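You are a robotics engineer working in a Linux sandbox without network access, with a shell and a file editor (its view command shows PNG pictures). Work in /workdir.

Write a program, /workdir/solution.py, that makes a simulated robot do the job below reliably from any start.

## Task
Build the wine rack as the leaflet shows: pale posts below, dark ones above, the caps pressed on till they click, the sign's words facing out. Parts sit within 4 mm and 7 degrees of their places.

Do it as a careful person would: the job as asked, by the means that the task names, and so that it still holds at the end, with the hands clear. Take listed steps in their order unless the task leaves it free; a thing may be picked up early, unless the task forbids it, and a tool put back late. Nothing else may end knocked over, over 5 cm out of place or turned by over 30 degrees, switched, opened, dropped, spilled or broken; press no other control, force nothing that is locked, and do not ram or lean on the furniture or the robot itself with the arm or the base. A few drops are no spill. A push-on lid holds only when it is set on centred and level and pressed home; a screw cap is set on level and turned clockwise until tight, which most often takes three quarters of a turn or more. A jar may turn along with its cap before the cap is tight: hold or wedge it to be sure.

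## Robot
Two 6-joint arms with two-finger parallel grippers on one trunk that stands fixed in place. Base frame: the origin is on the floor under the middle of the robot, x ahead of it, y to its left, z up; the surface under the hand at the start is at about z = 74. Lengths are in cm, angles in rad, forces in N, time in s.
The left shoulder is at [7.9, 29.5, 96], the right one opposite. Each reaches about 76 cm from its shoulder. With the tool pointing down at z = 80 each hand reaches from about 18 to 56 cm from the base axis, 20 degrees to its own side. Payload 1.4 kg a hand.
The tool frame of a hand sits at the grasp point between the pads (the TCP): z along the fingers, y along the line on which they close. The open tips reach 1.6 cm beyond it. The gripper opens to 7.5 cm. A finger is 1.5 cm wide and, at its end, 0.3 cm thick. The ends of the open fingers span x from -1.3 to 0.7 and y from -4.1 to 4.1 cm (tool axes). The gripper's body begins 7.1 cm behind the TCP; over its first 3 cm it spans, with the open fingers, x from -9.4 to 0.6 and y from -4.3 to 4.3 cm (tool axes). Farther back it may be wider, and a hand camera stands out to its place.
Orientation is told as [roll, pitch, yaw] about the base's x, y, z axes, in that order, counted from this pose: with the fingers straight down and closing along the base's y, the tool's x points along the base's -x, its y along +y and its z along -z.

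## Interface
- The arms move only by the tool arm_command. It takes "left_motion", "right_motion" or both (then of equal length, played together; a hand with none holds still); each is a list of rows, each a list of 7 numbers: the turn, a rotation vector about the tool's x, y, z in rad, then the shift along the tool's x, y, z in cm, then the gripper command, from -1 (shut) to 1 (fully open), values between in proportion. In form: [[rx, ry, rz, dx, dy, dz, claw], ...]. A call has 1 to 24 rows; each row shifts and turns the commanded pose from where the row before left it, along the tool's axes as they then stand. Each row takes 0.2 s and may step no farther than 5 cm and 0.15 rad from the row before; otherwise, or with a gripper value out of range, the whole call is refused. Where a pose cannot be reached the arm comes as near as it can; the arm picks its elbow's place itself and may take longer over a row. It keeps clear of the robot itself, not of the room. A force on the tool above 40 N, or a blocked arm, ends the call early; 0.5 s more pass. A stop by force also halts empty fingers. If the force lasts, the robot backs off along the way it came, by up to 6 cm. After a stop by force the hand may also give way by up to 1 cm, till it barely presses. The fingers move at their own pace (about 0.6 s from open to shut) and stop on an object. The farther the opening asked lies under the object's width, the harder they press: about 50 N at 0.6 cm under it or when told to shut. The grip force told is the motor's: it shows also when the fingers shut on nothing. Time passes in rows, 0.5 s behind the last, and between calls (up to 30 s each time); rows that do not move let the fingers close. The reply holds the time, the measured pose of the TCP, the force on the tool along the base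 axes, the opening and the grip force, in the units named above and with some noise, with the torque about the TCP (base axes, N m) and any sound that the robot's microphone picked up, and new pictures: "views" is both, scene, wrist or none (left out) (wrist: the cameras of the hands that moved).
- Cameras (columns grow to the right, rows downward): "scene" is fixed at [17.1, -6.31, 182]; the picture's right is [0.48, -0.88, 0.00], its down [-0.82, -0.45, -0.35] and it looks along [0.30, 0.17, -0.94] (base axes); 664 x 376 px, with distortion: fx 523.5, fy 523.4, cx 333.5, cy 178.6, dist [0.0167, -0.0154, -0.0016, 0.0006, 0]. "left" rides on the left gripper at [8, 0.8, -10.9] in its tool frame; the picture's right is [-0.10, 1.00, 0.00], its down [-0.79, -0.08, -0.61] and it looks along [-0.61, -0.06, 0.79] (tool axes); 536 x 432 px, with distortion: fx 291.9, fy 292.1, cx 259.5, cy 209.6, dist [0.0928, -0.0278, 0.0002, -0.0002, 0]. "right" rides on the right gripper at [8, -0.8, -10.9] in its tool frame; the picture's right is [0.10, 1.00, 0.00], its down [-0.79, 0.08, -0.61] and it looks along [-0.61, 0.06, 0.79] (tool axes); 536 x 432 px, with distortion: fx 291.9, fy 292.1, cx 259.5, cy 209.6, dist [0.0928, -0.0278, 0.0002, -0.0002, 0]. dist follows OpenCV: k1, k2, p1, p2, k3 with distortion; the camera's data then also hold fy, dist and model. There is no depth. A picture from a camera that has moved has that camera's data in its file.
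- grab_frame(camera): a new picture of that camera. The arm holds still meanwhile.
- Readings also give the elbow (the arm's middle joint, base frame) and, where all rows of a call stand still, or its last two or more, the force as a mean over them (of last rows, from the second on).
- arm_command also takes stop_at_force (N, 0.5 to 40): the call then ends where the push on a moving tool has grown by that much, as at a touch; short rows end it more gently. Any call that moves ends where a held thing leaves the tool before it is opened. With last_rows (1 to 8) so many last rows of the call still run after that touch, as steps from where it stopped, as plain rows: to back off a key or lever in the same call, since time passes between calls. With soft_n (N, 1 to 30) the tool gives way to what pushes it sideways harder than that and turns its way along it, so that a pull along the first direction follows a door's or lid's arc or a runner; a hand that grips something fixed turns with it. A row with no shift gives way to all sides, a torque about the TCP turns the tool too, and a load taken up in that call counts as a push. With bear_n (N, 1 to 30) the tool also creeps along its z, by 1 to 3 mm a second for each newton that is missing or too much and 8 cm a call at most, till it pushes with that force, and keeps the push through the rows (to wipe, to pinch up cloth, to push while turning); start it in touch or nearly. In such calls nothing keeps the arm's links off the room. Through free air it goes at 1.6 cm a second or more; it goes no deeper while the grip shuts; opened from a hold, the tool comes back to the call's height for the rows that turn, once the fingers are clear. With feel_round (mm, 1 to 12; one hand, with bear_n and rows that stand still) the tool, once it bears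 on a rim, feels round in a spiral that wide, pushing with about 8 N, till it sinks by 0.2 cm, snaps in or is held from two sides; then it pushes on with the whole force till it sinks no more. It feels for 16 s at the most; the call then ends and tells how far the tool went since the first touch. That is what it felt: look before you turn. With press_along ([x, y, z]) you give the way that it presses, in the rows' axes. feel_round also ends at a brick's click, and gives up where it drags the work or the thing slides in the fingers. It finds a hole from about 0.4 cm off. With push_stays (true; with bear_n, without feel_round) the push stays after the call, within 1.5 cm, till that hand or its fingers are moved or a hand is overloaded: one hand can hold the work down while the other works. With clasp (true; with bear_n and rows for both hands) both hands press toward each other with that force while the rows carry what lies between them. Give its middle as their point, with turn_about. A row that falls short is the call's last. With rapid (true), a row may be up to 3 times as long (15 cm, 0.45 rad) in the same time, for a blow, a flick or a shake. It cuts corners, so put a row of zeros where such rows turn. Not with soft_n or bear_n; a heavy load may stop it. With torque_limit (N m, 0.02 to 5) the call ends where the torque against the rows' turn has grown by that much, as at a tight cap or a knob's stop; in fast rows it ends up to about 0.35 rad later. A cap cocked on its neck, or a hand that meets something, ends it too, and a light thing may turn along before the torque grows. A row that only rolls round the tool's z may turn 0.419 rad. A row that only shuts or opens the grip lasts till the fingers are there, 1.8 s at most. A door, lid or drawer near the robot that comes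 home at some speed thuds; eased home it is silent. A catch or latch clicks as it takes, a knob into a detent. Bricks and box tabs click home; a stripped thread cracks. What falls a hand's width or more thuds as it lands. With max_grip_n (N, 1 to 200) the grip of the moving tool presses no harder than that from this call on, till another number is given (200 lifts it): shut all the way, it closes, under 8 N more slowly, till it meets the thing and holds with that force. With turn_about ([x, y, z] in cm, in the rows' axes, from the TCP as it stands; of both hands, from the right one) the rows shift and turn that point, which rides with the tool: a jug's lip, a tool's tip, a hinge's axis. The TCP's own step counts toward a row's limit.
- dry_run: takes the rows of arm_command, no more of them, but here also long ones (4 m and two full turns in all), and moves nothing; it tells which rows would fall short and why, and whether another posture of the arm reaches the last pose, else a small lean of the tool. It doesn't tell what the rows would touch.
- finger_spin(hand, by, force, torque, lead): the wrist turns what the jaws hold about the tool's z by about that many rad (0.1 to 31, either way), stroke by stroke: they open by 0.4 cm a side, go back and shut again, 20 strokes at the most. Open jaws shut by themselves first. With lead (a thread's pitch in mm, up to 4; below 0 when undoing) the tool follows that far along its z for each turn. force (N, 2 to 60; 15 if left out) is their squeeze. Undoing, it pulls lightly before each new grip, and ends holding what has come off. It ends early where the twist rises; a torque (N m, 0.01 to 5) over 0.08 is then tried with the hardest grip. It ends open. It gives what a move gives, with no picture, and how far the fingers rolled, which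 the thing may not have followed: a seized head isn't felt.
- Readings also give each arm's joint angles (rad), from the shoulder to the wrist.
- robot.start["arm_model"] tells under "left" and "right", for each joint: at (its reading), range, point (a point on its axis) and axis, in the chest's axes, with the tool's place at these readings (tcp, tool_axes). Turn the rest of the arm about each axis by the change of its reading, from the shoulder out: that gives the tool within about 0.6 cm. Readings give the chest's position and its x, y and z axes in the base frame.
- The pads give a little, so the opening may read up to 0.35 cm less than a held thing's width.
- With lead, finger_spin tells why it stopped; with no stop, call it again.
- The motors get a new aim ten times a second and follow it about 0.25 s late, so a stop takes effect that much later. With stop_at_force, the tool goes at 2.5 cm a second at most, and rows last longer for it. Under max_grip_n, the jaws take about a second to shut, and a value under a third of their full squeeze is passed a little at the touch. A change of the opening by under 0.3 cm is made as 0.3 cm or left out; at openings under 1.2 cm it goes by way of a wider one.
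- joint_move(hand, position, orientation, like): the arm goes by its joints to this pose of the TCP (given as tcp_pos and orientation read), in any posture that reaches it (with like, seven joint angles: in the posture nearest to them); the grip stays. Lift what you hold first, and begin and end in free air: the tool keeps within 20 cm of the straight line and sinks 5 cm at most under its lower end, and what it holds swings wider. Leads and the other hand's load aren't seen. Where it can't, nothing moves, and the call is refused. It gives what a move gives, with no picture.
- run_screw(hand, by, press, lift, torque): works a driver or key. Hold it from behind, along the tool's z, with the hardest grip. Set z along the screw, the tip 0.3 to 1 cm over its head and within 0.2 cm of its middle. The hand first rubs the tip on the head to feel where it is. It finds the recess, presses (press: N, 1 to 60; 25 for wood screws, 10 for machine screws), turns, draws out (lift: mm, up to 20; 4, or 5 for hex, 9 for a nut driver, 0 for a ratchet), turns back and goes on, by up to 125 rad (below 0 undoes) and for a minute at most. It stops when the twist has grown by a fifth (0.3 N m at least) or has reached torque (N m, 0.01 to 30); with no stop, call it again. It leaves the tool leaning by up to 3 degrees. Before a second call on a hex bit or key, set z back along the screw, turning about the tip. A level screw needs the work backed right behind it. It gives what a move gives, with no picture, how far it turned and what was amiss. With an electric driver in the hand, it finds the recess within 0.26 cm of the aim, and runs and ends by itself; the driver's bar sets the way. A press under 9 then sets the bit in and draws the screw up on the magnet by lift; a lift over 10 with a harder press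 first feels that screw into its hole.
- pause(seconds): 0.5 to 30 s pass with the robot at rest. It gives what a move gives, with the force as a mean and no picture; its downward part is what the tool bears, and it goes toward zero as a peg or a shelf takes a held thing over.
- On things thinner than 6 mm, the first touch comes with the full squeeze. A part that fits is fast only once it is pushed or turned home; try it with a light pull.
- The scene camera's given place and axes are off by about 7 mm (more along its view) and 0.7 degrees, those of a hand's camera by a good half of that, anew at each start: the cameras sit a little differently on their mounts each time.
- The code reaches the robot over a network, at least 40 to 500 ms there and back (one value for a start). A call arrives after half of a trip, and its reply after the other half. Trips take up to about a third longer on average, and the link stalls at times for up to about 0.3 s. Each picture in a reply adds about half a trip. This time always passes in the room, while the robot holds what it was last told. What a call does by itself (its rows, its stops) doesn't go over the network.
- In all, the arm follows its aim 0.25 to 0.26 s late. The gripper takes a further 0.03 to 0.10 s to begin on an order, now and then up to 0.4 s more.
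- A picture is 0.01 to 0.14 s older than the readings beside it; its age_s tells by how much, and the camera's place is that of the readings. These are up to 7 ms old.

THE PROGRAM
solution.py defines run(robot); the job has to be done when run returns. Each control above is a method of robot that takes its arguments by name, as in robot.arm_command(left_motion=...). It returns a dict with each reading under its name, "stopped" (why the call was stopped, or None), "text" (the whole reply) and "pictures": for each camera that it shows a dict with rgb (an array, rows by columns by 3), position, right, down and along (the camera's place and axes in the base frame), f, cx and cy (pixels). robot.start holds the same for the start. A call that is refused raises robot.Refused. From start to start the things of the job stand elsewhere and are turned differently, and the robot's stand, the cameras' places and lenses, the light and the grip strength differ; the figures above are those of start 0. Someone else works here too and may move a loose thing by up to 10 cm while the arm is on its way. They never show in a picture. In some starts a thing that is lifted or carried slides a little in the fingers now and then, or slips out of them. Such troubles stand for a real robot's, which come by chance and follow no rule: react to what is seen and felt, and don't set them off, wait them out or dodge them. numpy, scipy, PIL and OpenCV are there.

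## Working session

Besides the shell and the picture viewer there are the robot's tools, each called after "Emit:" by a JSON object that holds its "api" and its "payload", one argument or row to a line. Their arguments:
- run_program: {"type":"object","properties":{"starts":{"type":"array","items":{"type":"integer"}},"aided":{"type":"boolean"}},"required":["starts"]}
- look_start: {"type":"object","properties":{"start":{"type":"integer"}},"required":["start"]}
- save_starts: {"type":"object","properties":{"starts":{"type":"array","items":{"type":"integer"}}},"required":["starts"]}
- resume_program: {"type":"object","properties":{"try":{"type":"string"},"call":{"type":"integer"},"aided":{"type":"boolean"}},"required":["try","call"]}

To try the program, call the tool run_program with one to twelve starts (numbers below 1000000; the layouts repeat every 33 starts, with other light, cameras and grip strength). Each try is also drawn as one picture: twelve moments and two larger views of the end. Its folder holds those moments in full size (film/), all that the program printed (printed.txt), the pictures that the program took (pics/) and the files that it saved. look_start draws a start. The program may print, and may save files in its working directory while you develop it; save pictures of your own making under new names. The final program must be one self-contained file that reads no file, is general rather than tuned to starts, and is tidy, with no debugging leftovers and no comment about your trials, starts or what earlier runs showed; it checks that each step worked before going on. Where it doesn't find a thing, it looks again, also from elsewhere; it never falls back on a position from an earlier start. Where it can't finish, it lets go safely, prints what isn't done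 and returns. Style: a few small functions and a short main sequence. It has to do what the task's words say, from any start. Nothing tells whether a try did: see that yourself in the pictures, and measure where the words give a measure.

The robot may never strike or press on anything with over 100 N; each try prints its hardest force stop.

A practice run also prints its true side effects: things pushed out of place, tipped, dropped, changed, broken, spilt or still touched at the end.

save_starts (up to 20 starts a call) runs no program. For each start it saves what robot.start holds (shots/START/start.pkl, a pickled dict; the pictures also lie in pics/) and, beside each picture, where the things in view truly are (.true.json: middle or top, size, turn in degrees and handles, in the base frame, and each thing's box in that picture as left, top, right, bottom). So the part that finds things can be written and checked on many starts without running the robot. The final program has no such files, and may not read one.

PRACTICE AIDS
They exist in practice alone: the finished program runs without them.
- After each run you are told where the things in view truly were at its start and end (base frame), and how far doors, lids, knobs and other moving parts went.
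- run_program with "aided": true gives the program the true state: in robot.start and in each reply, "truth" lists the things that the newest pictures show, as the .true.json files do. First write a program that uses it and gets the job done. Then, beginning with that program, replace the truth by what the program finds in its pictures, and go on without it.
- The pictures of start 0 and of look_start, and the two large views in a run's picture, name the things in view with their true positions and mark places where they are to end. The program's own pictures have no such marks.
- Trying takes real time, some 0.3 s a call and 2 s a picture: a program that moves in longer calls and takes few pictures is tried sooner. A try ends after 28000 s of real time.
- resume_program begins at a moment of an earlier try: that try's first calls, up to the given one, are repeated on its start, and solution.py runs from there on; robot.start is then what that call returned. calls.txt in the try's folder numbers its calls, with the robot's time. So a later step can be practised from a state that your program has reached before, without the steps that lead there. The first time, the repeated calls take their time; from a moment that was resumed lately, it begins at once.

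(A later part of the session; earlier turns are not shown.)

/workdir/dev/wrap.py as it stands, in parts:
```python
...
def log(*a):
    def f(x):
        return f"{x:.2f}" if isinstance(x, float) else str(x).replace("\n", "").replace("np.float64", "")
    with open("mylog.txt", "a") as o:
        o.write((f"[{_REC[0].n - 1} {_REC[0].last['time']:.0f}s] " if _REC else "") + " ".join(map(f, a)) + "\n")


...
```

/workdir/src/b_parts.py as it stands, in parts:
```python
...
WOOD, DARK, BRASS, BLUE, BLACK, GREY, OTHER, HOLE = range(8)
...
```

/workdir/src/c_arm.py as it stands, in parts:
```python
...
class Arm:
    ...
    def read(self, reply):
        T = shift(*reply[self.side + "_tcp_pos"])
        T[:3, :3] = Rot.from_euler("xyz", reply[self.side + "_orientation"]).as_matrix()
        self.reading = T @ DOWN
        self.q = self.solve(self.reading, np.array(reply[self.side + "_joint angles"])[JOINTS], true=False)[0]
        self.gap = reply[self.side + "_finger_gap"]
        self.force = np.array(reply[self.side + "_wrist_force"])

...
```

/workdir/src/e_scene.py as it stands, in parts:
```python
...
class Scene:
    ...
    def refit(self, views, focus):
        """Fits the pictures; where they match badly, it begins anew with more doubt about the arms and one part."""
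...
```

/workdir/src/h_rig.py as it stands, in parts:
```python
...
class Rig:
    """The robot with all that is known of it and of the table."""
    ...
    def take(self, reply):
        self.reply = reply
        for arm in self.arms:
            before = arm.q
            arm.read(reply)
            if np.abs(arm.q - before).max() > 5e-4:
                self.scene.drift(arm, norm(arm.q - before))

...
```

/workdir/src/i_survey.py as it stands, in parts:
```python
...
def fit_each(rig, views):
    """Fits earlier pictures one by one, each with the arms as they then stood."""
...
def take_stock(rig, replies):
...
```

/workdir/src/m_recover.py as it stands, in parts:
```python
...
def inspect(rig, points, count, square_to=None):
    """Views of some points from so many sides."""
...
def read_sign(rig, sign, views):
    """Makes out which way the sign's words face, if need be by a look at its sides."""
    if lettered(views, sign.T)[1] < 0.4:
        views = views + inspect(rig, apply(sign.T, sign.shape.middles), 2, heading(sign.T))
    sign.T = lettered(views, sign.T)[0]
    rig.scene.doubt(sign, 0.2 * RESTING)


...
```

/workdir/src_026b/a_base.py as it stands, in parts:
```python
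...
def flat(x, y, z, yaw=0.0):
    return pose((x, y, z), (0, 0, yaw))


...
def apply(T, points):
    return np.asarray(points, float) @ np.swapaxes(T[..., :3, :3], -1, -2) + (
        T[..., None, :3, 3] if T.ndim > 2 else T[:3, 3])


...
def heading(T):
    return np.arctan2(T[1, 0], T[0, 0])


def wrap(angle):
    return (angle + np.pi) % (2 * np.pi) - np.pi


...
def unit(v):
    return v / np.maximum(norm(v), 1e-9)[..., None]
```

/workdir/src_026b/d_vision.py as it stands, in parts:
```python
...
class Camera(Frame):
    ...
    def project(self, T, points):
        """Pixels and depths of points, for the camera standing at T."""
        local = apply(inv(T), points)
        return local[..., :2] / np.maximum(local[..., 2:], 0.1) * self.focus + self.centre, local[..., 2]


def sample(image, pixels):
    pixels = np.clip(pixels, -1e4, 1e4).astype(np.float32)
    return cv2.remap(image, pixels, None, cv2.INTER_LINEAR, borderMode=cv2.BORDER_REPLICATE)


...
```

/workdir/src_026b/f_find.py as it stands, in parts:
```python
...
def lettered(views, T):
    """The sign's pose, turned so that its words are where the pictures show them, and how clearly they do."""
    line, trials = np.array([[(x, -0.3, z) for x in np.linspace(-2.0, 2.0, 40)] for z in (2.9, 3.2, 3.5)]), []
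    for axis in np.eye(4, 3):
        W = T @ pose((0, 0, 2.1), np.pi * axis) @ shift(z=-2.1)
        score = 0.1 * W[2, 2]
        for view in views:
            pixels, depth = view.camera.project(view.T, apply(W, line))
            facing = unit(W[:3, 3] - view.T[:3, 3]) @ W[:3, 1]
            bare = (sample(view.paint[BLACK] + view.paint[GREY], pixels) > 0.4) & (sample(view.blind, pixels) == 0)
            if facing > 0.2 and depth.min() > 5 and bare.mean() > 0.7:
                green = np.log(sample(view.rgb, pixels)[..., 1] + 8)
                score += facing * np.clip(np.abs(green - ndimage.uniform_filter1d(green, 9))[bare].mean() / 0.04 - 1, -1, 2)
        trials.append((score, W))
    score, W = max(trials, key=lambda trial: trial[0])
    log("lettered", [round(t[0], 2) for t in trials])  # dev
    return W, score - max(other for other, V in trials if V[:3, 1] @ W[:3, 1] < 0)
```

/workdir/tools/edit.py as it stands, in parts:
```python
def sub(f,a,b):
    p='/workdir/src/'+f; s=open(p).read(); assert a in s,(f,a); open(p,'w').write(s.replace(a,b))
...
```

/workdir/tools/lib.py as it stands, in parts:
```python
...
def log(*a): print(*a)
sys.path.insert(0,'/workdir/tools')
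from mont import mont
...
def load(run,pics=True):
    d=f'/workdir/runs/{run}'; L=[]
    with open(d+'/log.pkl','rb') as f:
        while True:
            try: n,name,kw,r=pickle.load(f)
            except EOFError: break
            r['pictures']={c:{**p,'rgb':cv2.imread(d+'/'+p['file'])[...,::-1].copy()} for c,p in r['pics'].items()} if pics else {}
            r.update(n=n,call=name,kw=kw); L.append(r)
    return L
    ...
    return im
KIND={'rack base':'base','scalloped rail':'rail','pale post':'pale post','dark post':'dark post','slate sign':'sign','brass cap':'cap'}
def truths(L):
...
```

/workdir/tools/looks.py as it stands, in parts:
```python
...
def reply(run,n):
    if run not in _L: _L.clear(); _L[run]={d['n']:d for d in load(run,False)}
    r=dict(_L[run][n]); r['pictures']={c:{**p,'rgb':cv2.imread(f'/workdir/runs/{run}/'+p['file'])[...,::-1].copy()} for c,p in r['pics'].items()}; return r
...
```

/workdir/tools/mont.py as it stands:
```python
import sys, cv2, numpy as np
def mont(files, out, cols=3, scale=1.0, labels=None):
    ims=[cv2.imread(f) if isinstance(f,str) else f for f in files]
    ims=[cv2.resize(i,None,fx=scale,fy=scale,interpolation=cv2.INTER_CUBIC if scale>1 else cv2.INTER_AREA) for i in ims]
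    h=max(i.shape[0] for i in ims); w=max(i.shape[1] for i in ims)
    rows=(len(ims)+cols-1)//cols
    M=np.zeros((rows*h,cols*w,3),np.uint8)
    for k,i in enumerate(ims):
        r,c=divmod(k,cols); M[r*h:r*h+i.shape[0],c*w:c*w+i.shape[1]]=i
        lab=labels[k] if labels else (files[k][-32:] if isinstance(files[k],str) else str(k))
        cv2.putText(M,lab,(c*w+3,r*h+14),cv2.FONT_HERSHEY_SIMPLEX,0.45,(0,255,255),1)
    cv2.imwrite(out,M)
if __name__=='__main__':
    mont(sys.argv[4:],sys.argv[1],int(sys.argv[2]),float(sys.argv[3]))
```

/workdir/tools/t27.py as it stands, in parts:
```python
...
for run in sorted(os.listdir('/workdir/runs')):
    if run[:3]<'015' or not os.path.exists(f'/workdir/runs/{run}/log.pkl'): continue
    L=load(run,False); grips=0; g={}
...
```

```bash
cd /workdir && mkdir -p /tmp/signs && cat > tools/t28.py <<'E'
# rectified patches of both faces of the sign in all early views, with the truth
import sys; sys.path.insert(0,'/workdir/tools')
from lib import *
import lib,types
lib.log=lambda *a:None
def quiet(*a): pass
lib.__dict__['log']=quiet
for run in sys.argv[1:]:
  try:
    L=[]; d=f'/workdir/runs/{run}/'
    with open(d+'log.pkl','rb') as f:
        while len(L)<26:
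            n,name,kw,r=pickle.load(f); r.update(n=n); L.append(r)
    def pics(r): r['pictures']={c:{**p,'rgb':cv2.imread(d+p['file'])[...,::-1].copy()} for c,p in r['pics'].items()}; return r
    tr=[t for r in L for t in (r.get('truth') or []) if t['name']=='slate sign']
    if not tr: print(run,'no truth'); continue
    rig=Rig(types.SimpleNamespace(start=pics(L[0])))
    tour_=[pics(r) for r in L[1:22] if len(r['pics'])==2][:6]
    views=take_stock(rig,tour_); fit_each(rig,views)
    for r in L[tour_[-1]['n']+1:]:
        if len(r['pics'])==1:
            rig.take(pics(r)); v=rig.views(r); rig.scene.refit(v,None); views+=v
    sign=[p for p in rig.scene.parts if p.kind=='sign'][0]
    T=sign.T
    if abs(wrap(heading(T)-np.radians(tr[0]['yaw'])))>1.6: T=T@flat(0,0,0,np.pi)
    out=[]
    for v in views:
        for true,W in ((1,T),(0,T@flat(0,0,0,np.pi))):
            grid=np.array([[(x,-0.3,z) for x in np.linspace(-4,4,81)] for z in np.linspace(4.8,0,49)])
            px,depth=v.camera.project(v.T,apply(W,grid))
            facing=unit(apply(W,[0,-.3,3])-v.T[:3,3])@W[:3,1]
            blind=sample(v.blind,px)
            if facing>0.05 and depth.min()>5 and blind[8:25,20:60].mean()<0.7:
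                out.append(dict(run=run,true=true,facing=facing,depth=depth.mean(),rgb=sample(v.rgb,px),blind=blind,white=v.camera.white,px=px,black=sample(v.paint[BLACK]+v.paint[GREY],px),expected=cv2.remap(v.expected,px.astype(np.float32),None,cv2.INTER_NEAREST),n=v.reply['n']))
    pickle.dump(out,open(f'/tmp/signs/{run}.pkl','wb')); print(run,len(out),flush=True)
  except Exception as e: print(run,'ERR',repr(e))
E
A="029_start38 029_start41 029_start44 029_start45 029_start47 029_start48 029_start49 029_start51 028_start35 028_start40 027_start34 027_start46 027_start50 027_start57 026_start17 026_start20 026_start28 026_start31 025_start0 025_start19 025_start4"
B="025_start6 020_start1 020_start10 020_start3 020_start9 019_start21 019_start22 019_start24 019_start26 019_start27 018_start11 018_start14 018_start16 018_start18 018_start5 018_start8 017_start25 016_start32"
cd tools; export OMP_NUM_THREADS=1; (python3 t28.py $A > /tmp/a.txt 2>&1 &) ; time python3 t28.py $B > /tmp/b.txt 2>&1; sleep 20; cat /tmp/a.txt /tmp/b.txt | tr '\n' ';'
```

```text
029_start38 6;029_start41 6;029_start44 4;029_start45 5;029_start47 5;029_start48 5;029_start49 5;029_start51 4;025_start6 6;020_start1 4;020_start10 3;020_start3 3;020_start9 5;019_start21 ERR EOFError('Ran out of input');019_start22 ERR EOFError('Ran out of input');019_start24 ERR EOFError('Ran out of input');019_start26 ERR EOFError('Ran out of input');019_start27 ERR EOFError('Ran out of input');018_start11 ERR EOFError('Ran out of input');018_start14 ERR EOFError('Ran out of input');018_start16 ERR EOFError('Ran out of input');018_start18 ERR EOFError('Ran out of input');018_start5 ERR EOFError('Ran out of input');018_start8 ERR EOFError('Ran out of input');017_start25 1;016_start32 3;
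real	1m40.906s
user	1m37.493s
sys	0m1.527s
```

```bash
cd /workdir/tools && python3 - <<'E'
s=open('t28.py').read()
s=s.replace("            n,name,kw,r=pickle.load(f); r.update(n=n); L.append(r)","            try: n,name,kw,r=pickle.load(f)\n            except EOFError: break\n            r.update(n=n); L.append(r)")
open('t28.py','w').write(s)
E
export OMP_NUM_THREADS=1; pgrep -f t28.py | head -2; time python3 t28.py 019_start21 019_start22 019_start24 019_start26 019_start27 018_start11 018_start14 018_start16 018_start18 018_start5 018_start8 2>&1 | tr '\n' ';'; cat /tmp/a.txt | tr '\n' ';'; ls /tmp/signs | wc -l
```

```text
13483
019_start21 4;019_start22 4;019_start24 3;019_start26 3;019_start27 6;018_start11 4;018_start14 3;018_start16 5;018_start18 4;018_start5 3;018_start8 4;029_start38 6;029_start41 6;029_start44 4;029_start45 5;029_start47 5;029_start48 5;029_start49 5;029_start51 4;028_start35 7;028_start40 3;027_start34 6;027_start46 7;027_start50 5;027_start57 6;026_start17 2;026_start20 3;026_start28 6;026_start31 2;025_start0 6;37
real	2m27.692s
user	2m22.570s
sys	0m2.874s
```

```bash
cd /workdir/tools && sleep 20; cat > t29.py <<'E'
import glob,pickle,numpy as np,cv2,sys
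from scipy import ndimage
from mont import mont
D=[d for f in sorted(glob.glob('/tmp/signs/*.pkl')) for d in pickle.load(open(f,'rb'))]
print(len(D))
for t in (1,0):
    S=sorted([d for d in D if d['true']==t and d['facing']>0.12],key=lambda d:d['facing'])
    ims=[cv2.resize(np.clip(d['rgb'][...,::-1]*1.5,0,255).astype(np.uint8),(122,74)) for d in S]
    mont(ims,f'/workdir/view/f{t}.png',11,1,[f"{d['facing']:.2f} {d['depth']:.0f}" for d in S]); print(len(S))
a,b=cv2.imread('/workdir/view/f1.png'),cv2.imread('/workdir/view/f0.png')
cv2.imwrite('/workdir/view/a.png',np.vstack([a,b]))
E
python3 t29.py
```

```text
166
90
45
```

View /workdir/view/a.png

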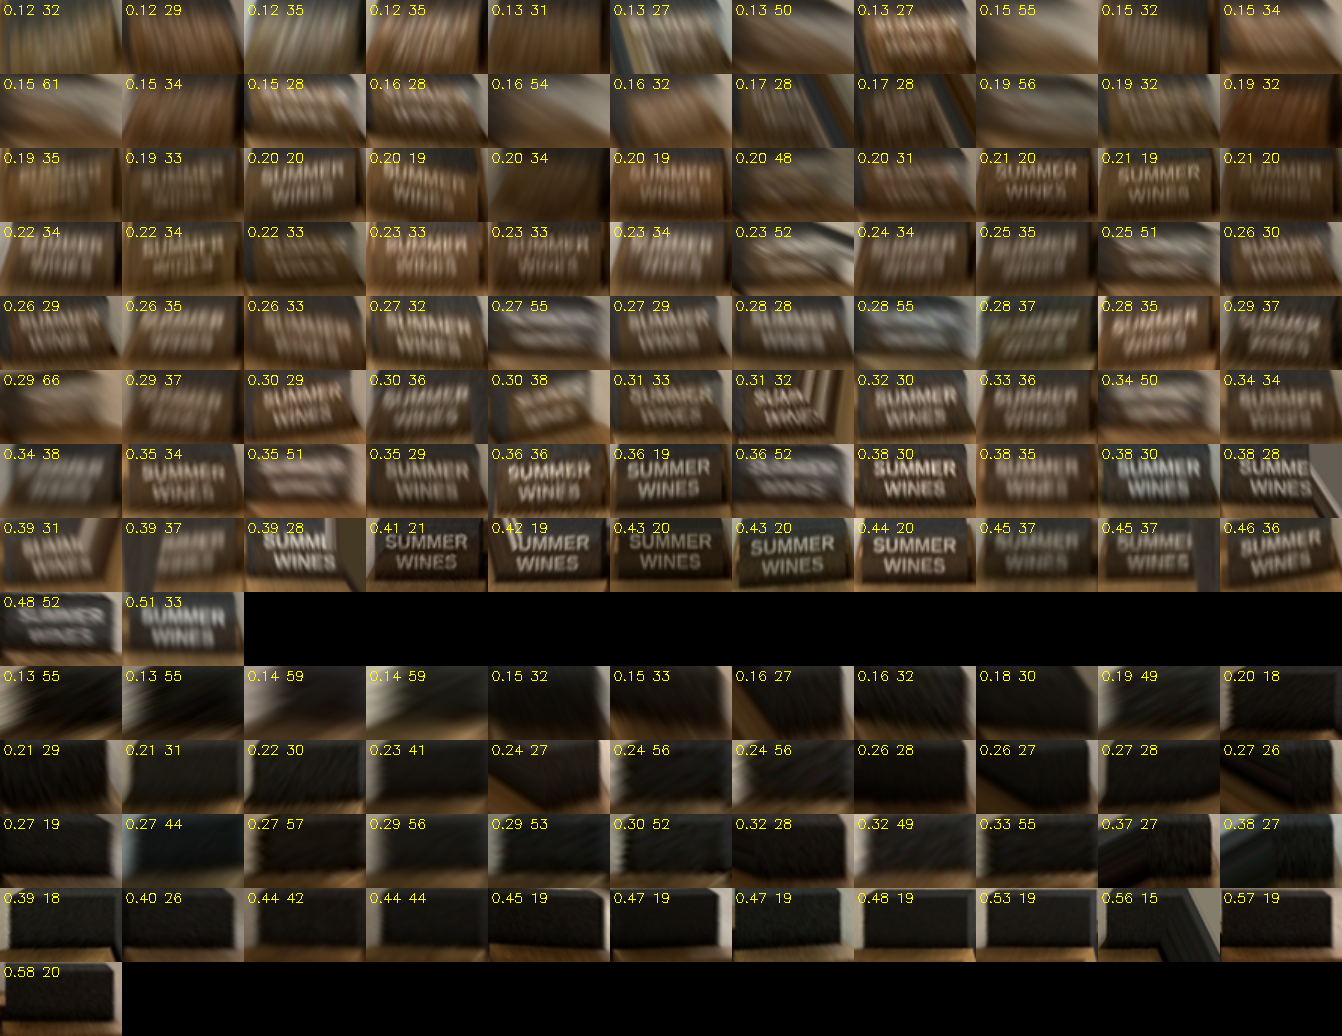

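```bash
cd /workdir/tools && cat > t30.py <<'E'
import glob,pickle,numpy as np,cv2,sys
from scipy import ndimage
from mont import mont
np.set_printoptions(precision=2,suppress=True,linewidth=170)
D=[d for f in sorted(glob.glob('/tmp/signs/*.pkl')) for d in pickle.load(open(f,'rb'))]
def feats(d):
    g=d['rgb'][13:29,18:63,1]/np.exp(d['white'][2]); ok=d['blind'][13:29,18:63]==0
    if ok.mean()<.5: return None
    t=np.abs(g-ndimage.uniform_filter1d(g,9,axis=1))
    return np.median(g[ok]),np.percentile(g[ok],80),np.mean(t[ok])*10,np.median(t[ok])*10
for t in (1,0):
    F=np.array([(d['facing'],d['depth'],*feats(d)) for d in D if d['true']==t and d['facing']>0.15 and feats(d)])
    print(t,len(F)); print(np.percentile(F,[0,2,10,50,90,98,100],axis=0).T)
    print(F[np.argsort(F[:,3]*(1 if t else -1))[:5]])
E
python3 t30.py
```

```text
1 78
[[ 0.15  0.15  0.17  0.27  0.41  0.47  0.51]
 [18.87 19.19 19.66 32.8  51.69 58.34 66.33]
 [ 0.38  0.4   0.47  0.59  0.67  0.71  0.76]
 [ 0.41  0.44  0.59  0.72  0.83  0.94  0.97]
 [ 0.05  0.07  0.17  0.51  1.21  1.43  1.6 ]
 [ 0.04  0.05  0.13  0.43  0.96  1.1   1.33]]
[[ 0.2  33.51  0.39  0.41  0.1   0.08]
 [ 0.19 31.91  0.38  0.42  0.19  0.14]
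 [ 0.2  47.56  0.41  0.46  0.12  0.1 ]
 [ 0.19 56.12  0.46  0.49  0.05  0.04]
 [ 0.21 19.82  0.45  0.52  0.41  0.31]]
0 39
[[ 0.15  0.15  0.19  0.29  0.49  0.57  0.58]
 [15.18 17.39 18.52 28.27 54.77 56.24 56.85]
 [ 0.09  0.09  0.11  0.12  0.15  0.17  0.17]
 [ 0.1   0.11  0.12  0.14  0.17  0.18  0.18]
 [ 0.02  0.02  0.03  0.05  0.1   0.12  0.14]
 [ 0.02  0.02  0.03  0.04  0.09  0.1   0.13]]
[[ 0.21 30.8   0.17  0.18  0.05  0.04]
 [ 0.48 18.52  0.17  0.18  0.05  0.04]
 [ 0.22 29.78  0.16  0.18  0.1   0.08]
 [ 0.39 18.09  0.17  0.18  0.09  0.08]
 [ 0.4  26.49  0.15  0.17  0.07  0.06]]
```

```bash
cd /workdir && cat > /tmp/e.py <<'E'
import sys; sys.path.insert(0,'/workdir/tools')
from edit import *
sub('f_find.py','''            bare = (sample(view.paint[BLACK] + view.paint[GREY], pixels) > 0.4) & (sample(view.blind, pixels) == 0)
            if facing > 0.2 and depth.min() > 5 and bare.mean() > 0.7:
                green = np.log(sample(view.rgb, pixels)[..., 1] + 8)
                score += facing * np.clip(np.abs(green - ndimage.uniform_filter1d(green, 9))[bare].mean() / 0.04 - 1, -1, 2)
''','''            bare = sample(view.blind | view.taken & (view.expected != BLACK), pixels) == 0
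            if facing > 0.17 and depth.min() > 5 and bare.mean() > 0.6:
                light = sample(view.rgb, pixels)[..., 1] / np.exp(view.camera.white[2])
                ripple = np.abs(light - ndimage.uniform_filter1d(light, 9))
                marks = np.array([np.percentile(light[bare], 80) / 0.3, np.median(ripple[bare]) / 0.014])
                score += facing * np.log(marks.clip(0.4, 2.5)).sum()
''')
sub('f_find.py','''    """The sign's pose, turned so that its words are where the pictures show them, and how clearly they do."""''','''    """The sign's pose, turned so that its words are where the pictures are light and rippled, and how clear that is."""''')
sub('m_recover.py','''    if lettered(views, sign.T)[1] < 0.4:
        views = views + inspect(rig, apply(sign.T, sign.shape.middles), 2, heading(sign.T))
''','''    for needed in (0.8, 0.4):
        if lettered(views, sign.T)[1] < needed:
            views = views + inspect(rig, apply(sign.T, sign.shape.middles), 2, heading(sign.T))
''')
E
python3 /tmp/e.py; cd tools; cat > t31.py <<'E'
import glob,pickle,numpy as np,cv2,sys
from scipy import ndimage
for f in sorted(glob.glob('/tmp/signs/*.pkl')):
    S={0:[],1:[]}
    for d in pickle.load(open(f,'rb')):
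        rows=[13,16,19]; g=d['rgb'][rows,20:60,1]/np.exp(d['white'][2]); ok=(d['blind'][rows,20:60]==0)&np.isin(d['expected'][rows,20:60],(4,5))
        if d['facing']>.17 and ok.mean()>.6:
            r=np.abs(g-ndimage.uniform_filter1d(g,9))
            S[d['true']].append(round(float(d['facing']*np.log(np.array([np.percentile(g[ok],80)/.3,np.median(r[ok])/.014]).clip(.4,2.5)).sum()),2))
    print(f[-15:-4],round(sum(S[1])-sum(S[0]),2),S[1],S[0])
E
python3 t31.py
```

```text
016_start32 0.4 [] [-0.4]
017_start25 0 [] []
018_start11 1.0 [0.51, 0.49] []
018_start14 0.6 [0.6] []
018_start16 1.36 [0.36, 0.7] [-0.3]
018_start18 1.37 [0.4, 0.27, 0.7] []
/018_start5 0.41 [0.41] []
/018_start8 0.93 [0.45, 0.48] []
019_start21 0.66 [0.66] []
019_start22 1.06 [0.52, 0.54] []
019_start24 1.14 [0.34] [-0.5, -0.3]
019_start26 0.7 [0.7] []
019_start27 1.86 [0.48, 0.27, 0.64] [-0.47]
/020_start1 0.71 [0.3] [-0.41]
020_start10 1.31 [0.33] [-0.54, -0.44]
/020_start3 0.57 [0.57] []
/020_start9 0.71 [0.71] []
/025_start0 1.83 [0.76, 0.26] [-0.49, -0.32]
025_start19 0 [] []
/025_start4 1.04 [-0.02] [-0.8, -0.26]
/025_start6 1.71 [0.55, 0.33, 0.59] [-0.24]
026_start17 0.51 [] [-0.51]
026_start20 0.23 [-0.03, 0.26] []
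026_start28 3.41 [0.49, 0.6, 0.88, 0.93, 0.51] []
026_start31 0.91 [0.12] [-0.79]
027_start34 2.21 [0.38, 0.77] [-0.38, -0.68]
027_start46 2.14 [0.37] [-0.5, -0.65, -0.62]
027_start50 1.71 [0.33] [-0.47, -0.35, -0.56]
027_start57 2.61 [0.4, 0.38] [-0.49, -0.24, -0.39, -0.71]
028_start35 2.32 [0.46, 0.79] [-0.48, -0.59]
028_start40 1.32 [0.84, 0.01, 0.47] []
029_start38 1.78 [0.42, 0.38, 0.75] [-0.23]
029_start41 2.81 [0.45, 0.5, 0.36, 0.66] [-0.84]
029_start44 0.98 [0.51, 0.47] []
029_start45 0.93 [-0.07, 0.36] [-0.64]
029_start47 2.2 [0.56, 0.8] [-0.84]
029_start48 1.84 [0.6, 0.46, 0.78] []
029_start49 1.13 [0.43, 0.7] []
029_start51 1.43 [0.42, 0.29, 0.72] []
```

```bash
cd /workdir && grep -E "lettered|viewpoint" runs/025_start19/mylog.txt | head -8 | cut -c1-150; grep -E "lettered|viewpoint" runs/029_start45/mylog.txt | head -8 | cut -c1-150; python3 - <<'E'
import pickle
for r in ('025_start19','026_start20','017_start25'):
    print(r,[(d['n'],d['true'],round(d['facing'],2),round(d['depth']),round(float((d['expected'][[13,16,19],20:60]==4).mean()),1)) for d in pickle.load(open(f'/tmp/signs/{r}.pkl','rb'))])
E
cat src/k_skills.py
```

```text
[28 85s] viewpoint right 6.44 [45. 37.] 36.00 1.00
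[84 189s] viewpoint right 5.88 [30. 37.] 44.00 1.00
[112 244s] viewpoint right 8.47 [120.  25.] 44.00 1.00
[139 296s] viewpoint right 7.25 [45. 25.] 44.00 1.00
[164 346s] viewpoint right 7.09 [105.  25.] 44.00 1.00
[186 396s] viewpoint left 5.31 [-60.  37.] 36.00 1.00
[215 450s] viewpoint right 5.71 [120.  37.] 36.00 1.00
[239 500s] viewpoint right 5.71 [30. 25.] 36.00 1.00
[19 35s] lettered [(-0.1), (-0.1), (0.1), (0.1)]
[19 35s] viewpoint left 7.41 [-75.  37.] 44.00 1.00
[19 35s] viewpoint right 4.47 [-15.  78.] 22.00 1.00
[21 50s] viewpoint left 7.00 [-60.  37.] 36.00 1.00
[21 50s] viewpoint right 6.72 [105.  37.] 22.00 1.00
[23 56s] lettered [(-0.1), (-0.1), (0.1), (0.14)]
[66 168s] viewpoint left 4.59 [-90.  25.] 36.00 1.00
[149 310s] viewpoint right 4.34 [90. 25.] 36.00 1.00
025_start19 [(4, 1, np.float64(0.09), 33, 1.0), (13, 1, np.float64(0.17), 28, 1.0)]
026_start20 [(4, 0, np.float64(0.07), 32, 1.0), (7, 1, np.float64(0.2), 48, 1.0), (13, 1, np.float64(0.17), 28, 1.0)]
017_start25 [(4, 1, np.float64(0.06), 30, 1.0)]
# ---------------------------------------------------------------- picking up and setting down

IN_HAND = np.array([0.25, 0.02, 0.25, 0.006, 0.04, 0.006])  # doubt about a held part, in the tool's axes
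SEATED = np.array([0.05, 0.05, 0.03, 0.003, 0.003, 0.003])


class Seat:
    """Where a part belongs: on one or two of the corners' dowels at a level, or in the slot."""

    def __init__(self, rig, kind, corners=(), level=0):
        self.rig, self.kind, self.corners, self.level = rig, kind, corners, level
        self.part, self.wanted = None, None

    def __str__(self):
        return f"the {self.kind}" + "".join(f" at {corner}" for corner in self.corners[:1]) + f" of level {self.level + 1}"

    def posts(self):
        return [self.rig.posts.get((corner, self.level - 1)) for corner in self.corners]

    def local(self):
        if not self.corners:
            return shift(0, SLOT, BOARD)
        feet = np.array([apply(post.T, (0, 0, POST)) if post else (*corner, BOARD + self.level * (RAIL + POST))
                         for corner, post in zip(self.corners, self.posts())])
        if self.kind != "rail":
            return shift(*feet[0]) @ shift(z=RAIL)
        return flat(*feet.mean(0), np.arctan2(*(feet[1] - feet[0])[1::-1]))

    def pose(self):
        return self.rig.base.world() @ self.local()

    def holds(self, part, slack=0.42):
        """Whether a part is down in this seat, or no more than so far above it."""
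        miss = min((offsets(part, self, self.pose() @ turn) for turn in HANDLING[self.kind].turns), key=lambda m: norm(m).max())
        upright = part.world()[2, 2] > 0.99
        return upright and norm(miss[:, :2]).max() < 0.65 and np.abs(miss[:, 2]).max() < slack

    def receive(self, part):
        """Enters a part as sitting here."""
        turn = min(HANDLING[self.kind].turns, key=lambda turn: abs(wrap(heading(self.pose() @ turn) - heading(part.world()))))
        part.parent, part.T, part.fallen, self.part = self.rig.base, self.local() @ turn, False, part
        self.rig.scene.doubt(part, SEATED)
        for post in self.posts():
            (post or self.rig.base).under.append(part)
        if "post" in self.kind:
            self.rig.posts[self.corners[0], self.level] = part

    def marks(self):
        """The points of the part, in its own frame, that have to meet the seat."""
        half = {"rail": SPAN, "sign": 3.5}.get(self.kind, 0.0)
        return np.array([(-half, 0, 0), (half, 0, 0)])

    def entry(self, end):
        """The part's poses, from its seat, right over it, just caught, and on the way in."""
        depth = DEPTH[self.kind]
        if self.kind != "sign":
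            return [shift(z=depth + 0.4), shift(z=depth - 1.35)]
        # the slot has no lead-in: one corner goes first, and then along the slot to its end
        return [shift(end * x, 0, depth + z) @ pose(turn=(0, end * tilt, 0)) @ shift(-end * 3.5)
                for x, z, tilt in ((2.7, 0.35, 0.17), (2.7, -1.05, 0.17), (4.0, -1.0, 0.17), (3.9, -1.15, 0))]


def park(rig, arm):
    rig.move(arm, arm.parked, 0.0)


def make_room(rig, arm, *stops):
    """Parks the other arm if it is near the way through these joint angles."""
    other, way = rig.other(arm), np.vstack([np.linspace(a, b, 6) for a, b in zip((arm.q, *stops), stops)])
    if Space(arm, [], [], other.coarse(other.q)).gaps(*arm.spheres(way[1:])).min() < 6:
        park(rig, other)


def check(rig, part, *arms):
    """Looks at a part anew, and makes sure that it is where it is thought to be."""
    rig.scene.shake(part, 0.3)
    if not is_seen(share(rig.look(*arms, at=part), part), part.kind) and part.parent is None:
        mislay(rig, part)
        raise Trouble(f"the {part.kind} is not where it was")


def check_rack(rig, tally):
    """Makes sure that some pictures have shown the rack where it is thought to be."""
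    expected, hits = rack_counts(tally)
    if expected > 120 and hits < 0.27 * expected:
        mislay(rig, rig.base)
        raise Trouble("the rack is not where it was")


def close_in(rig, arm, part, hold):
    """Takes a close look at a part and brings the open fingers to this pose on it."""
    for _ in range(3):
        check(rig, part, *(rig.arms if part.parent else [arm]))
        T = part.world() @ hold
        if norm(twist(inv(T) @ arm.world())[:2]) < 1.3:
            break
        rig.glide(arm, T @ shift(z=-BACK), learn=0.7)
    for _ in range(3):
        rig.glide(arm, T @ shift(z=-BACK + 0.5), T @ shift(z=-BACK + 1.3), learn=0.9)
        if abs((inv(T) @ arm.world())[1, 3]) < 0.45:
            break
    rig.glide(arm, T)
    if norm(T[:3, 3] - arm.world()[:3, 3]) > 1.3:
        raise Trouble(f"the fingers do not get around the {part.kind}")


def pick(rig, arm, part, handling, G, way, q):
    """Takes a part up, from where it lies or from the other hand."""
    other = rig.other(arm)
    rig.move(arm, arm.solve(part.world() @ way @ G @ shift(z=-BACK), q)[0], handling.opening)
    close_in(rig, arm, part, way @ G @ shift(z=handling.sink))
    rig.set_fingers(0.0, arm)
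    log("gripped", part.kind, arm.gap, twist(inv(part.world() @ way @ G) @ arm.world()))  # dev
    if abs(arm.gap - handling.width + 0.1) > 0.35:
        if other.load is not part:
            mislay(rig, part)
        raise Trouble(f"the grip on the {part.kind} failed")
    arm.load, arm.grip.T, part.parent, part.T = part, np.eye(4), arm.grip, inv(G)
    rig.scene.doubt(arm.grip, IN_HAND)
    rig.scene.doubt(part, np.zeros(6))
    if other.load is part:
        return let_go(rig, other)
    rig.glide(arm, shift(z=3.5) @ arm.world(), learn=0.7)
    rig.lift_clear(arm)


def tool_at(arm, T):
    """The tool's pose that holds its load at this pose."""
    return T @ inv(arm.grip.T @ arm.load.T)


def offsets(part, seat, T):
    """By how much the part's marks miss those of a part at this pose."""
    return apply(part.world(), seat.marks()) - apply(T, seat.marks())


def let_go(rig, arm):
    arm.load = None
    rig.set_fingers(min(7.5, arm.gap + 1.7), arm)
    rig.withdraw(arm, back=6.5)


def catch(rig, arm, seat, turn):
    """Lines the load up over its seat by the pictures of both hands, and tries till it goes a little way on."""
    part = arm.load
    over, caught, *onward = min(map(seat.entry, (-1, 1)), key=lambda entry: as_held(
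        rig, arm, seat.pose() @ np.array(entry) @ turn, 1)[0].clip(0, 20).sum())

    def hover(aside, within):
        T = seat.pose() @ aside @ over @ turn
        rig.hover(arm, tool_at(arm, T), apply(T, seat.marks()), within)
    hover(shift(z=0.5), 1.0)
    for attempt in range(10):
        angle = attempt * (np.pi if part.kind == "sign" else 2.4)
        aside = shift(*0.09 * np.sqrt(attempt) * np.array([np.sin(angle), np.cos(angle)]))
        for _ in range(3):
            before = offsets(part, seat, seat.pose() @ turn)
            rig.scene.loosen(arm.grip, 0.4 * IN_HAND)
            tally = rig.look(*rig.arms, at=part)
            check_rack(rig, tally)
            log("look: change", offsets(part, seat, seat.pose() @ turn) - before, "share", share(tally, part), "grip", twist(arm.grip.T))  # dev
            change = np.abs(offsets(part, seat, seat.pose() @ turn) - before).max()
            hover(aside, 0.07)
            if change < 0.12:
                break
        T = seat.pose() @ aside @ caught @ turn
        log("hover", offsets(part, seat, T))  # dev
        rig.glide(arm, tool_at(arm, T), pace=0.4)
        rig.scene.drift(arm, 0.3)
        log("PROBE", part.kind, attempt, offsets(part, seat, T), twist(aside)[:2])  # dev
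        if offsets(part, seat, T)[:, 2].max() < 0.5 * (over[2, 3] - caught[2, 3]) - 0.15:
            return rig.glide(arm, *(tool_at(arm, seat.pose() @ step @ turn) for step in onward + [shift(z=-0.1)]), pace=0.6)
    raise Trouble(f"the {part.kind} does not go on")


def press_home(rig, arm):
    """Presses a cap on, harder each time, and tells whether it has clicked; other parts only get a touch."""
    for force in (18, 25, 33) if arm.load.kind == "cap" else (3,):
        rig.press(arm, force)
        log("push", force, arm.force, rig.sounds)  # dev
        if arm.load.kind == "cap" and ("snap" in rig.sounds or "click" in rig.sounds):
            return True
    return False


def put_on(rig, arm, seat, turn, q):
    part, depth, watcher = arm.load, DEPTH[arm.load.kind], rig.other(arm)
    for post in seat.posts():
        (post or rig.base).under.append(part)
    over, reached = arm.solve(np.array([tool_at(arm, shift(z=depth + z) @ seat.pose() @ turn) for z in (2.2, 1.7, 1.2)]), q)
    rig.move(arm, over[np.argmax(reached & np.isfinite(arm.strain(over)) | [False, False, True])])
    rig.move(watcher, viewpoint(rig, watcher, apply(shift(z=depth) @ seat.pose(), seat.marks()), heading(arm.world()))[1], 0.0)
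    for _ in range(3):
        rig.sounds = ""
        catch(rig, arm, seat, turn)
        clicked = press_home(rig, arm)
        rig.scene.loosen(arm.grip, IN_HAND)
        rig.scene.drift(arm, 1.0)
        tally = rig.look(*rig.arms, at=part)
        miss = offsets(part, seat, seat.pose() @ turn)
        log("SEATED?", miss, "share", share(tally, part), "click" * clicked, "grip", twist(arm.grip.T))  # dev
        if clicked or part.kind != "cap" and seat.holds(part):
            seat.receive(part)
            return let_go(rig, arm)
        if part.kind != "cap" and seat.holds(part, 0.6 * depth):
            set_down(rig, part, part.world(), 0.1)
            rig.scene.loosen(part, [0, 0, 0.6, 0, 0.04 * (part.kind == "rail"), 0])
            let_go(rig, arm)
            return check(rig, part, *rig.arms)
        rig.withdraw(arm, up=max(0.5, depth + 0.8 - miss[:, 2].min()))
    raise Trouble(f"the {part.kind} does not go on")


def put_down(rig, arm, T, q):
    """Lowers the load onto the table, to this pose."""
    part = arm.load
    rig.move(arm, arm.solve(tool_at(arm, shift(z=3) @ T), q)[0])
    rig.look(arm, at=part)
    rig.hover(arm, tool_at(arm, shift(z=0.8) @ T), T[None, :3, 3], 0.3)
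    rig.glide(arm, tool_at(arm, shift(z=-0.3) @ T), pace=0.5)
    set_down(rig, part, flat(*part.world()[:2, 3], T[2, 3], heading(part.world())) if T[2, 2] > 0.999 else T, 0.3)
    let_go(rig, arm)


def carry(rig, part, goal, taking, leaving):
    """Takes a part to a seat or a spot with the best arm and grasp."""
    costs = taking.cost + leaving.cost
    choice = np.unravel_index(costs.argmin(), costs.shape)
    arm, (way, q_take), (turn, q_leave) = rig.arms[choice[0]], taking.of(choice), leaving.of(choice)
    log("CARRY", part.kind, part.world()[:3, 3], "to", (goal.pose() if isinstance(goal, Seat) else goal)[:3, 3], arm.side, "grasp", choice[1], "way", taking.best[choice], "cost", taking.cost[choice], leaving.cost[choice])  # dev
    make_room(rig, arm, q_take, q_leave)
    pick(rig, arm, part, taking.handling, taking.handling.grasps[choice[1]], way, q_take)
    if isinstance(goal, Seat):
        put_on(rig, arm, goal, turn, q_leave)
    else:
        put_down(rig, arm, goal @ turn, q_leave)
        check(rig, part, arm)


def loose(rig, kind):
    return [part for part in rig.scene.parts if part.kind == kind and part.parent is None]


def stage(rig, part, spots, onward=None, among=None):
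    """Carries a part to the best of the first few spots from which it can later be taken on, if there is one."""
    taking, options = Grips(rig, part, part.T, True), []
    for T in spots if np.isfinite(taking.cost).any() else []:
        now = Grips(rig, part, T, False)
        later = Grips(rig, part, T, False, among) if among else now
        cost = (taking.cost + now.cost).min() + (later.cost + (onward or later).cost).min()
        options += [(cost, T, now)] if np.isfinite(cost) else []
        if len(options) == 4:
            break
    if options:
        _, T, now = min(options, key=lambda option: option[0])
        carry(rig, part, T, taking, now)
    return bool(options)


def lies(part):
    """The poses, from a spot, in which a held part can be put down: upright, so that it tips upright, or lying."""
    options = [pointing((0, 0, 0), 0, lean) @ part.T for lean in np.radians(np.arange(-38, 47, 7))]
    tipping = sorted((T for T in options if T[2, 2] > 0.88 and part.kind == "cap"), key=lambda T: -T[2, 2])
    lying = min(options[1:-1], key=lambda T: abs(T[2, 2]) if part.kind == "cap" else np.ptp(apply(T, part.shape.points)[:, 2]))
    return [np.eye(4)] + [shift(*-apply(T, part.shape.middle)[:2], -apply(T, part.shape.points)[:, 2].min()) @ T
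                          for T in tipping[:3] + [lying]]


def set_aside(rig, arm):
    """Puts what a hand holds on a free spot, upright if the grasp allows it, and a cap at least so that it can be righted."""
    part = arm.load
    for margin, lie in itertools.product((2.5, 1.2), lies(part)):
        spots = thinned(free_spots(rig, part, margin=margin), (34, arm.pivots[0, 1] / 1.5), 40)
        poses = np.array([spot @ turn @ lie for spot in spots for turn in HANDLING[part.kind].turns])
        costs, q = as_held(rig, arm, poses, 3) if spots else (np.inf, None)
        if np.min(costs) == np.inf:
            continue
        best = np.argsort(costs + np.linspace(0, 2, len(costs)))[:min(200, np.isfinite(costs).sum())]
        if part.kind == "cap" and lie[2, 2] < 0.8:
            grasps = np.concatenate([RIGHTING.grasps, flat(0, 0, 0, np.pi) @ RIGHTING.grasps])
            onward = [stances(rig.workspace(hand), poses[best], grasps, RIGHTING.opening + 1, 3.5)[0] for hand in rig.arms]
            best = best[np.argsort(costs[best] + np.min(onward + np.tile(RIGHTING.costs, 2)[:, None], (0, 1), initial=50))]
        log("ASIDE", part.kind, poses[best[0], :2, 3], "tilt", np.degrees(np.arccos(lie[2, 2])), poses[best[0], :3, 2])  # dev
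        make_room(rig, arm, q[best[0]])
        put_down(rig, arm, poses[best[0]], q[best[0]])
        return mislay(rig, part)
    raise Trouble(f"there is no room to put the {part.kind} down")


def wishes(rig, part, seat):
    """For each arm, what each grasp is worth to it when it takes a part over."""
    return np.minimum(Grips(rig, part, seat.pose(), False).cost, 15 + HANDLING[part.kind].costs)


def deliver(rig, arm, seat):
    """Puts the load on its seat; if the grasp does not allow that, it hands the load over or puts it down."""
    part, handling, taker = arm.load, HANDLING[seat.kind], rig.other(arm)
    costs, q = as_held(rig, arm, seat.pose() @ handling.turns, DEPTH[part.kind] + 1.2)
    log("DELIVER", part.kind, arm.side, costs.min())  # dev
    if costs.min() < (5 * (part.kind != "cap") if part.fallen else np.inf):
        make_room(rig, arm, q[costs.argmin()])
        return put_on(rig, arm, seat, handling.turns[costs.argmin()], q[costs.argmin()])
    plan = part.kind != "cap" and meeting(rig, arm, part, arm.grip.T @ part.T, arm.gap, wishes(rig, part, seat)[rig.arms.index(taker)])
    if not plan:
        return set_aside(rig, arm)
    q_giver, q_taker, turn, G = plan
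    park(rig, taker)
    rig.move(arm, q_giver)
    pick(rig, taker, part, handling, G, turn, q_taker)
    part.fallen = False


def salvage(rig, part, seat=None, tight=False):
    """Picks a part up, however it lies, if there is a grasp from which it can be taken on."""
    options, wanted = [], wishes(rig, part, seat) if part.kind != "cap" else np.zeros((2, 1))
    for handling in [HANDLING[part.kind]] + (FALLEN[part.kind] if part.fallen else []):
        taking = Grips(rig, part, part.T, True, handling=handling.tight() if tight else handling)
        leaving = taking.cost + np.inf if part.kind == "cap" else Grips(rig, part, seat.pose(), False, handling=handling).cost
        costs = taking.cost + np.where(leaving < 5, leaving, 6 + (wanted.min(1)[::-1, None] > 14) * 4)
        options += [(costs[choice], leaving[choice] < 5, taking, choice) for choice in zip(*np.nonzero(costs < np.inf))]
    for cost, direct, taking, choice in sorted(options, key=lambda option: option[0])[:8]:
        arm, G, (way, q) = rig.arms[choice[0]], taking.handling.grasps[choice[1]], taking.of(choice)
        if direct or part.kind == "cap" or meeting(rig, arm, part, inv(G), taking.handling.width, wanted[1 - choice[0]]):
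            log("SALVAGE", part.kind, arm.side, taking.handling.width, choice[1], cost, direct, len(options), "tight" * tight)  # dev
            park(rig, rig.other(arm))
            pick(rig, arm, part, taking.handling, G, way, q)
            return True
    return not tight and salvage(rig, part, seat, True)


def pushes(rig, part):
    """Ways to push a part along the table: how open the place is that it gets to, and where the push begins and ends."""
    spheres, (front, right, left) = filling(part.kind), rig.edges
    points, radii = apply(part.T, spheres[:, :3]), spheres[:, 3] / 1.2
    others = Space(None, rig.fixed[1:], [other for other in rig.scene.parts if other is not part])
    for angle in np.arange(16) * np.pi / 8:
        way = np.array([np.cos(angle), np.sin(angle), 0])
        swept = points + np.arange(9)[:, None, None] * way
        gaps, (x, y, _) = others.gaps(swept, radii).min(-1), swept.mean(1).T
        inside = (x > min(x[0], front + 5) - 0.1) & (y > min(y[0], right + 7) - 0.1) & (y < max(y[0], left - 7) + 0.1)
        far = np.logical_and.accumulate(inside & (gaps > min(gaps[0], 0) - 0.3)).sum() - 1
        offset = points - points.mean(0)
        rear = (offset @ way + 1.5 * np.abs(np.cross(offset, way)[:, 2])).argmin()
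        start = points[rear] - (1.2 * radii[rear] + 1.0) * way
        start[2] = max(start[2] - 0.4, TABLE + 0.45)
        if far > 2 and all(norm(part.T[:3, 3] + far * way - place) > 3 for place in part.pushed_from):
            handy = min(abs(norm(arm.pivots[0, :2] - (x[far], y[far])) - 38) for arm in rig.arms)
            yield min(gaps[far], 7) + far / 4 - max(handy - 8, 0) / 2, start, start + (far + 1) * way


def nudge(rig, part):
    """Pushes a part that cannot be gripped toward the open with the shut fingertips, if that can be done."""
    tips = np.array([pointing((0, 0, 0), *np.radians([yaw, lean])) @ shift(z=-FINGERTIP[2])
                     for yaw in range(-150, 181, 30) for lean in (-25, 0, 22, 42)])
    options = []
    for (gain, start, end), arm in itertools.product(pushes(rig, part), rig.arms):
        costs, q = stances(rig.workspace(arm), shift(*start)[None], tips, 0.0, 1, -0.15)
        costs += stances(rig.workspace(arm, part), np.array([shift(*(start + end) / 2), shift(*end)]), tips, 0.0, 1, -0.15)[0].max(1, keepdims=True)
        costs = costs[:, 0] / 3 - gain + rig.whim(1)
        options.append((costs.min(), arm, q[costs.argmin(), 0], tips[costs.argmin()], start, end))
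    if len(part.pushed_from) > 3 or not any(option[0] < np.inf for option in options):
        return False
    cost, arm, q, tip, start, end = min(options, key=lambda option: option[0])
    log("NUDGE", part.kind, arm.side, start, end, cost)  # dev
    park(rig, rig.other(arm))
    rig.move(arm, arm.solve(shift(*start) @ tip @ shift(z=-BACK), q)[0], 0.0)
    close_in(rig, arm, part, inv(part.T) @ shift(*start) @ tip)
    mislay(rig, part)
    part.pushed_from.append(part.T[:3, 3])
    part.T = shift(*(end - start)) @ part.T
    rig.glide(arm, shift(*(end - start)) @ arm.world(), pace=0.5)
    rig.withdraw(arm, back=6.5)
    return True


def fetch(rig, seat):
    """Takes a part straight to its seat, or else into a hand or to a spot from which it can be taken there."""
    parts = sorted(loose(rig, seat.kind), key=lambda part: part.T[0, 3])
    if any(salvage(rig, part, seat) or nudge(rig, part) for part in parts if part.fallen):
        return
    parts = [part for part in parts if not part.fallen][:1 if seat.kind == "rail" and rig.troubles < 2 else 6]
    if not parts:
        raise Trouble(f"no {seat.kind} can be reached")
    takings = {part: Grips(rig, part, part.T, True) for part in parts}
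    leaving = Grips(rig, parts[0], seat.pose(), False)
    part = min(parts, key=lambda part: (takings[part].cost + leaving.cost).min() + 5 * (part is not seat.wanted))
    if np.isfinite(takings[part].cost + leaving.cost).any():
        return carry(rig, part, seat, takings[part], leaving)
    part = min(parts, key=lambda part: takings[part].cost.min())
    spots = thinned(free_spots(rig, part), (32, (part.T[1, 3] + seat.pose()[1, 3]) / 2), 60)
    if not (stage(rig, part, spots, leaving) or salvage(rig, part, seat) or nudge(rig, part)):
        raise Trouble(f"there is no way to bring the {part.kind} to its seat")


def bring(rig, seat):
    """Takes a part one stage nearer to its seat, and tells whether the seat is filled."""
    holders = [arm for arm in rig.arms if arm.load]
    seated = [part for part in loose(rig, seat.kind) if seat.holds(part) and seat.kind != "cap"]
    if seated:
        seat.receive(seated[0])
    elif holders:
        deliver(rig, holders[0], seat)
    elif not rig.arranged and not rig.base.under:
        arrange(rig)
    elif not seat.part:
        fetch(rig, seat)
    return seat.part is not None
```

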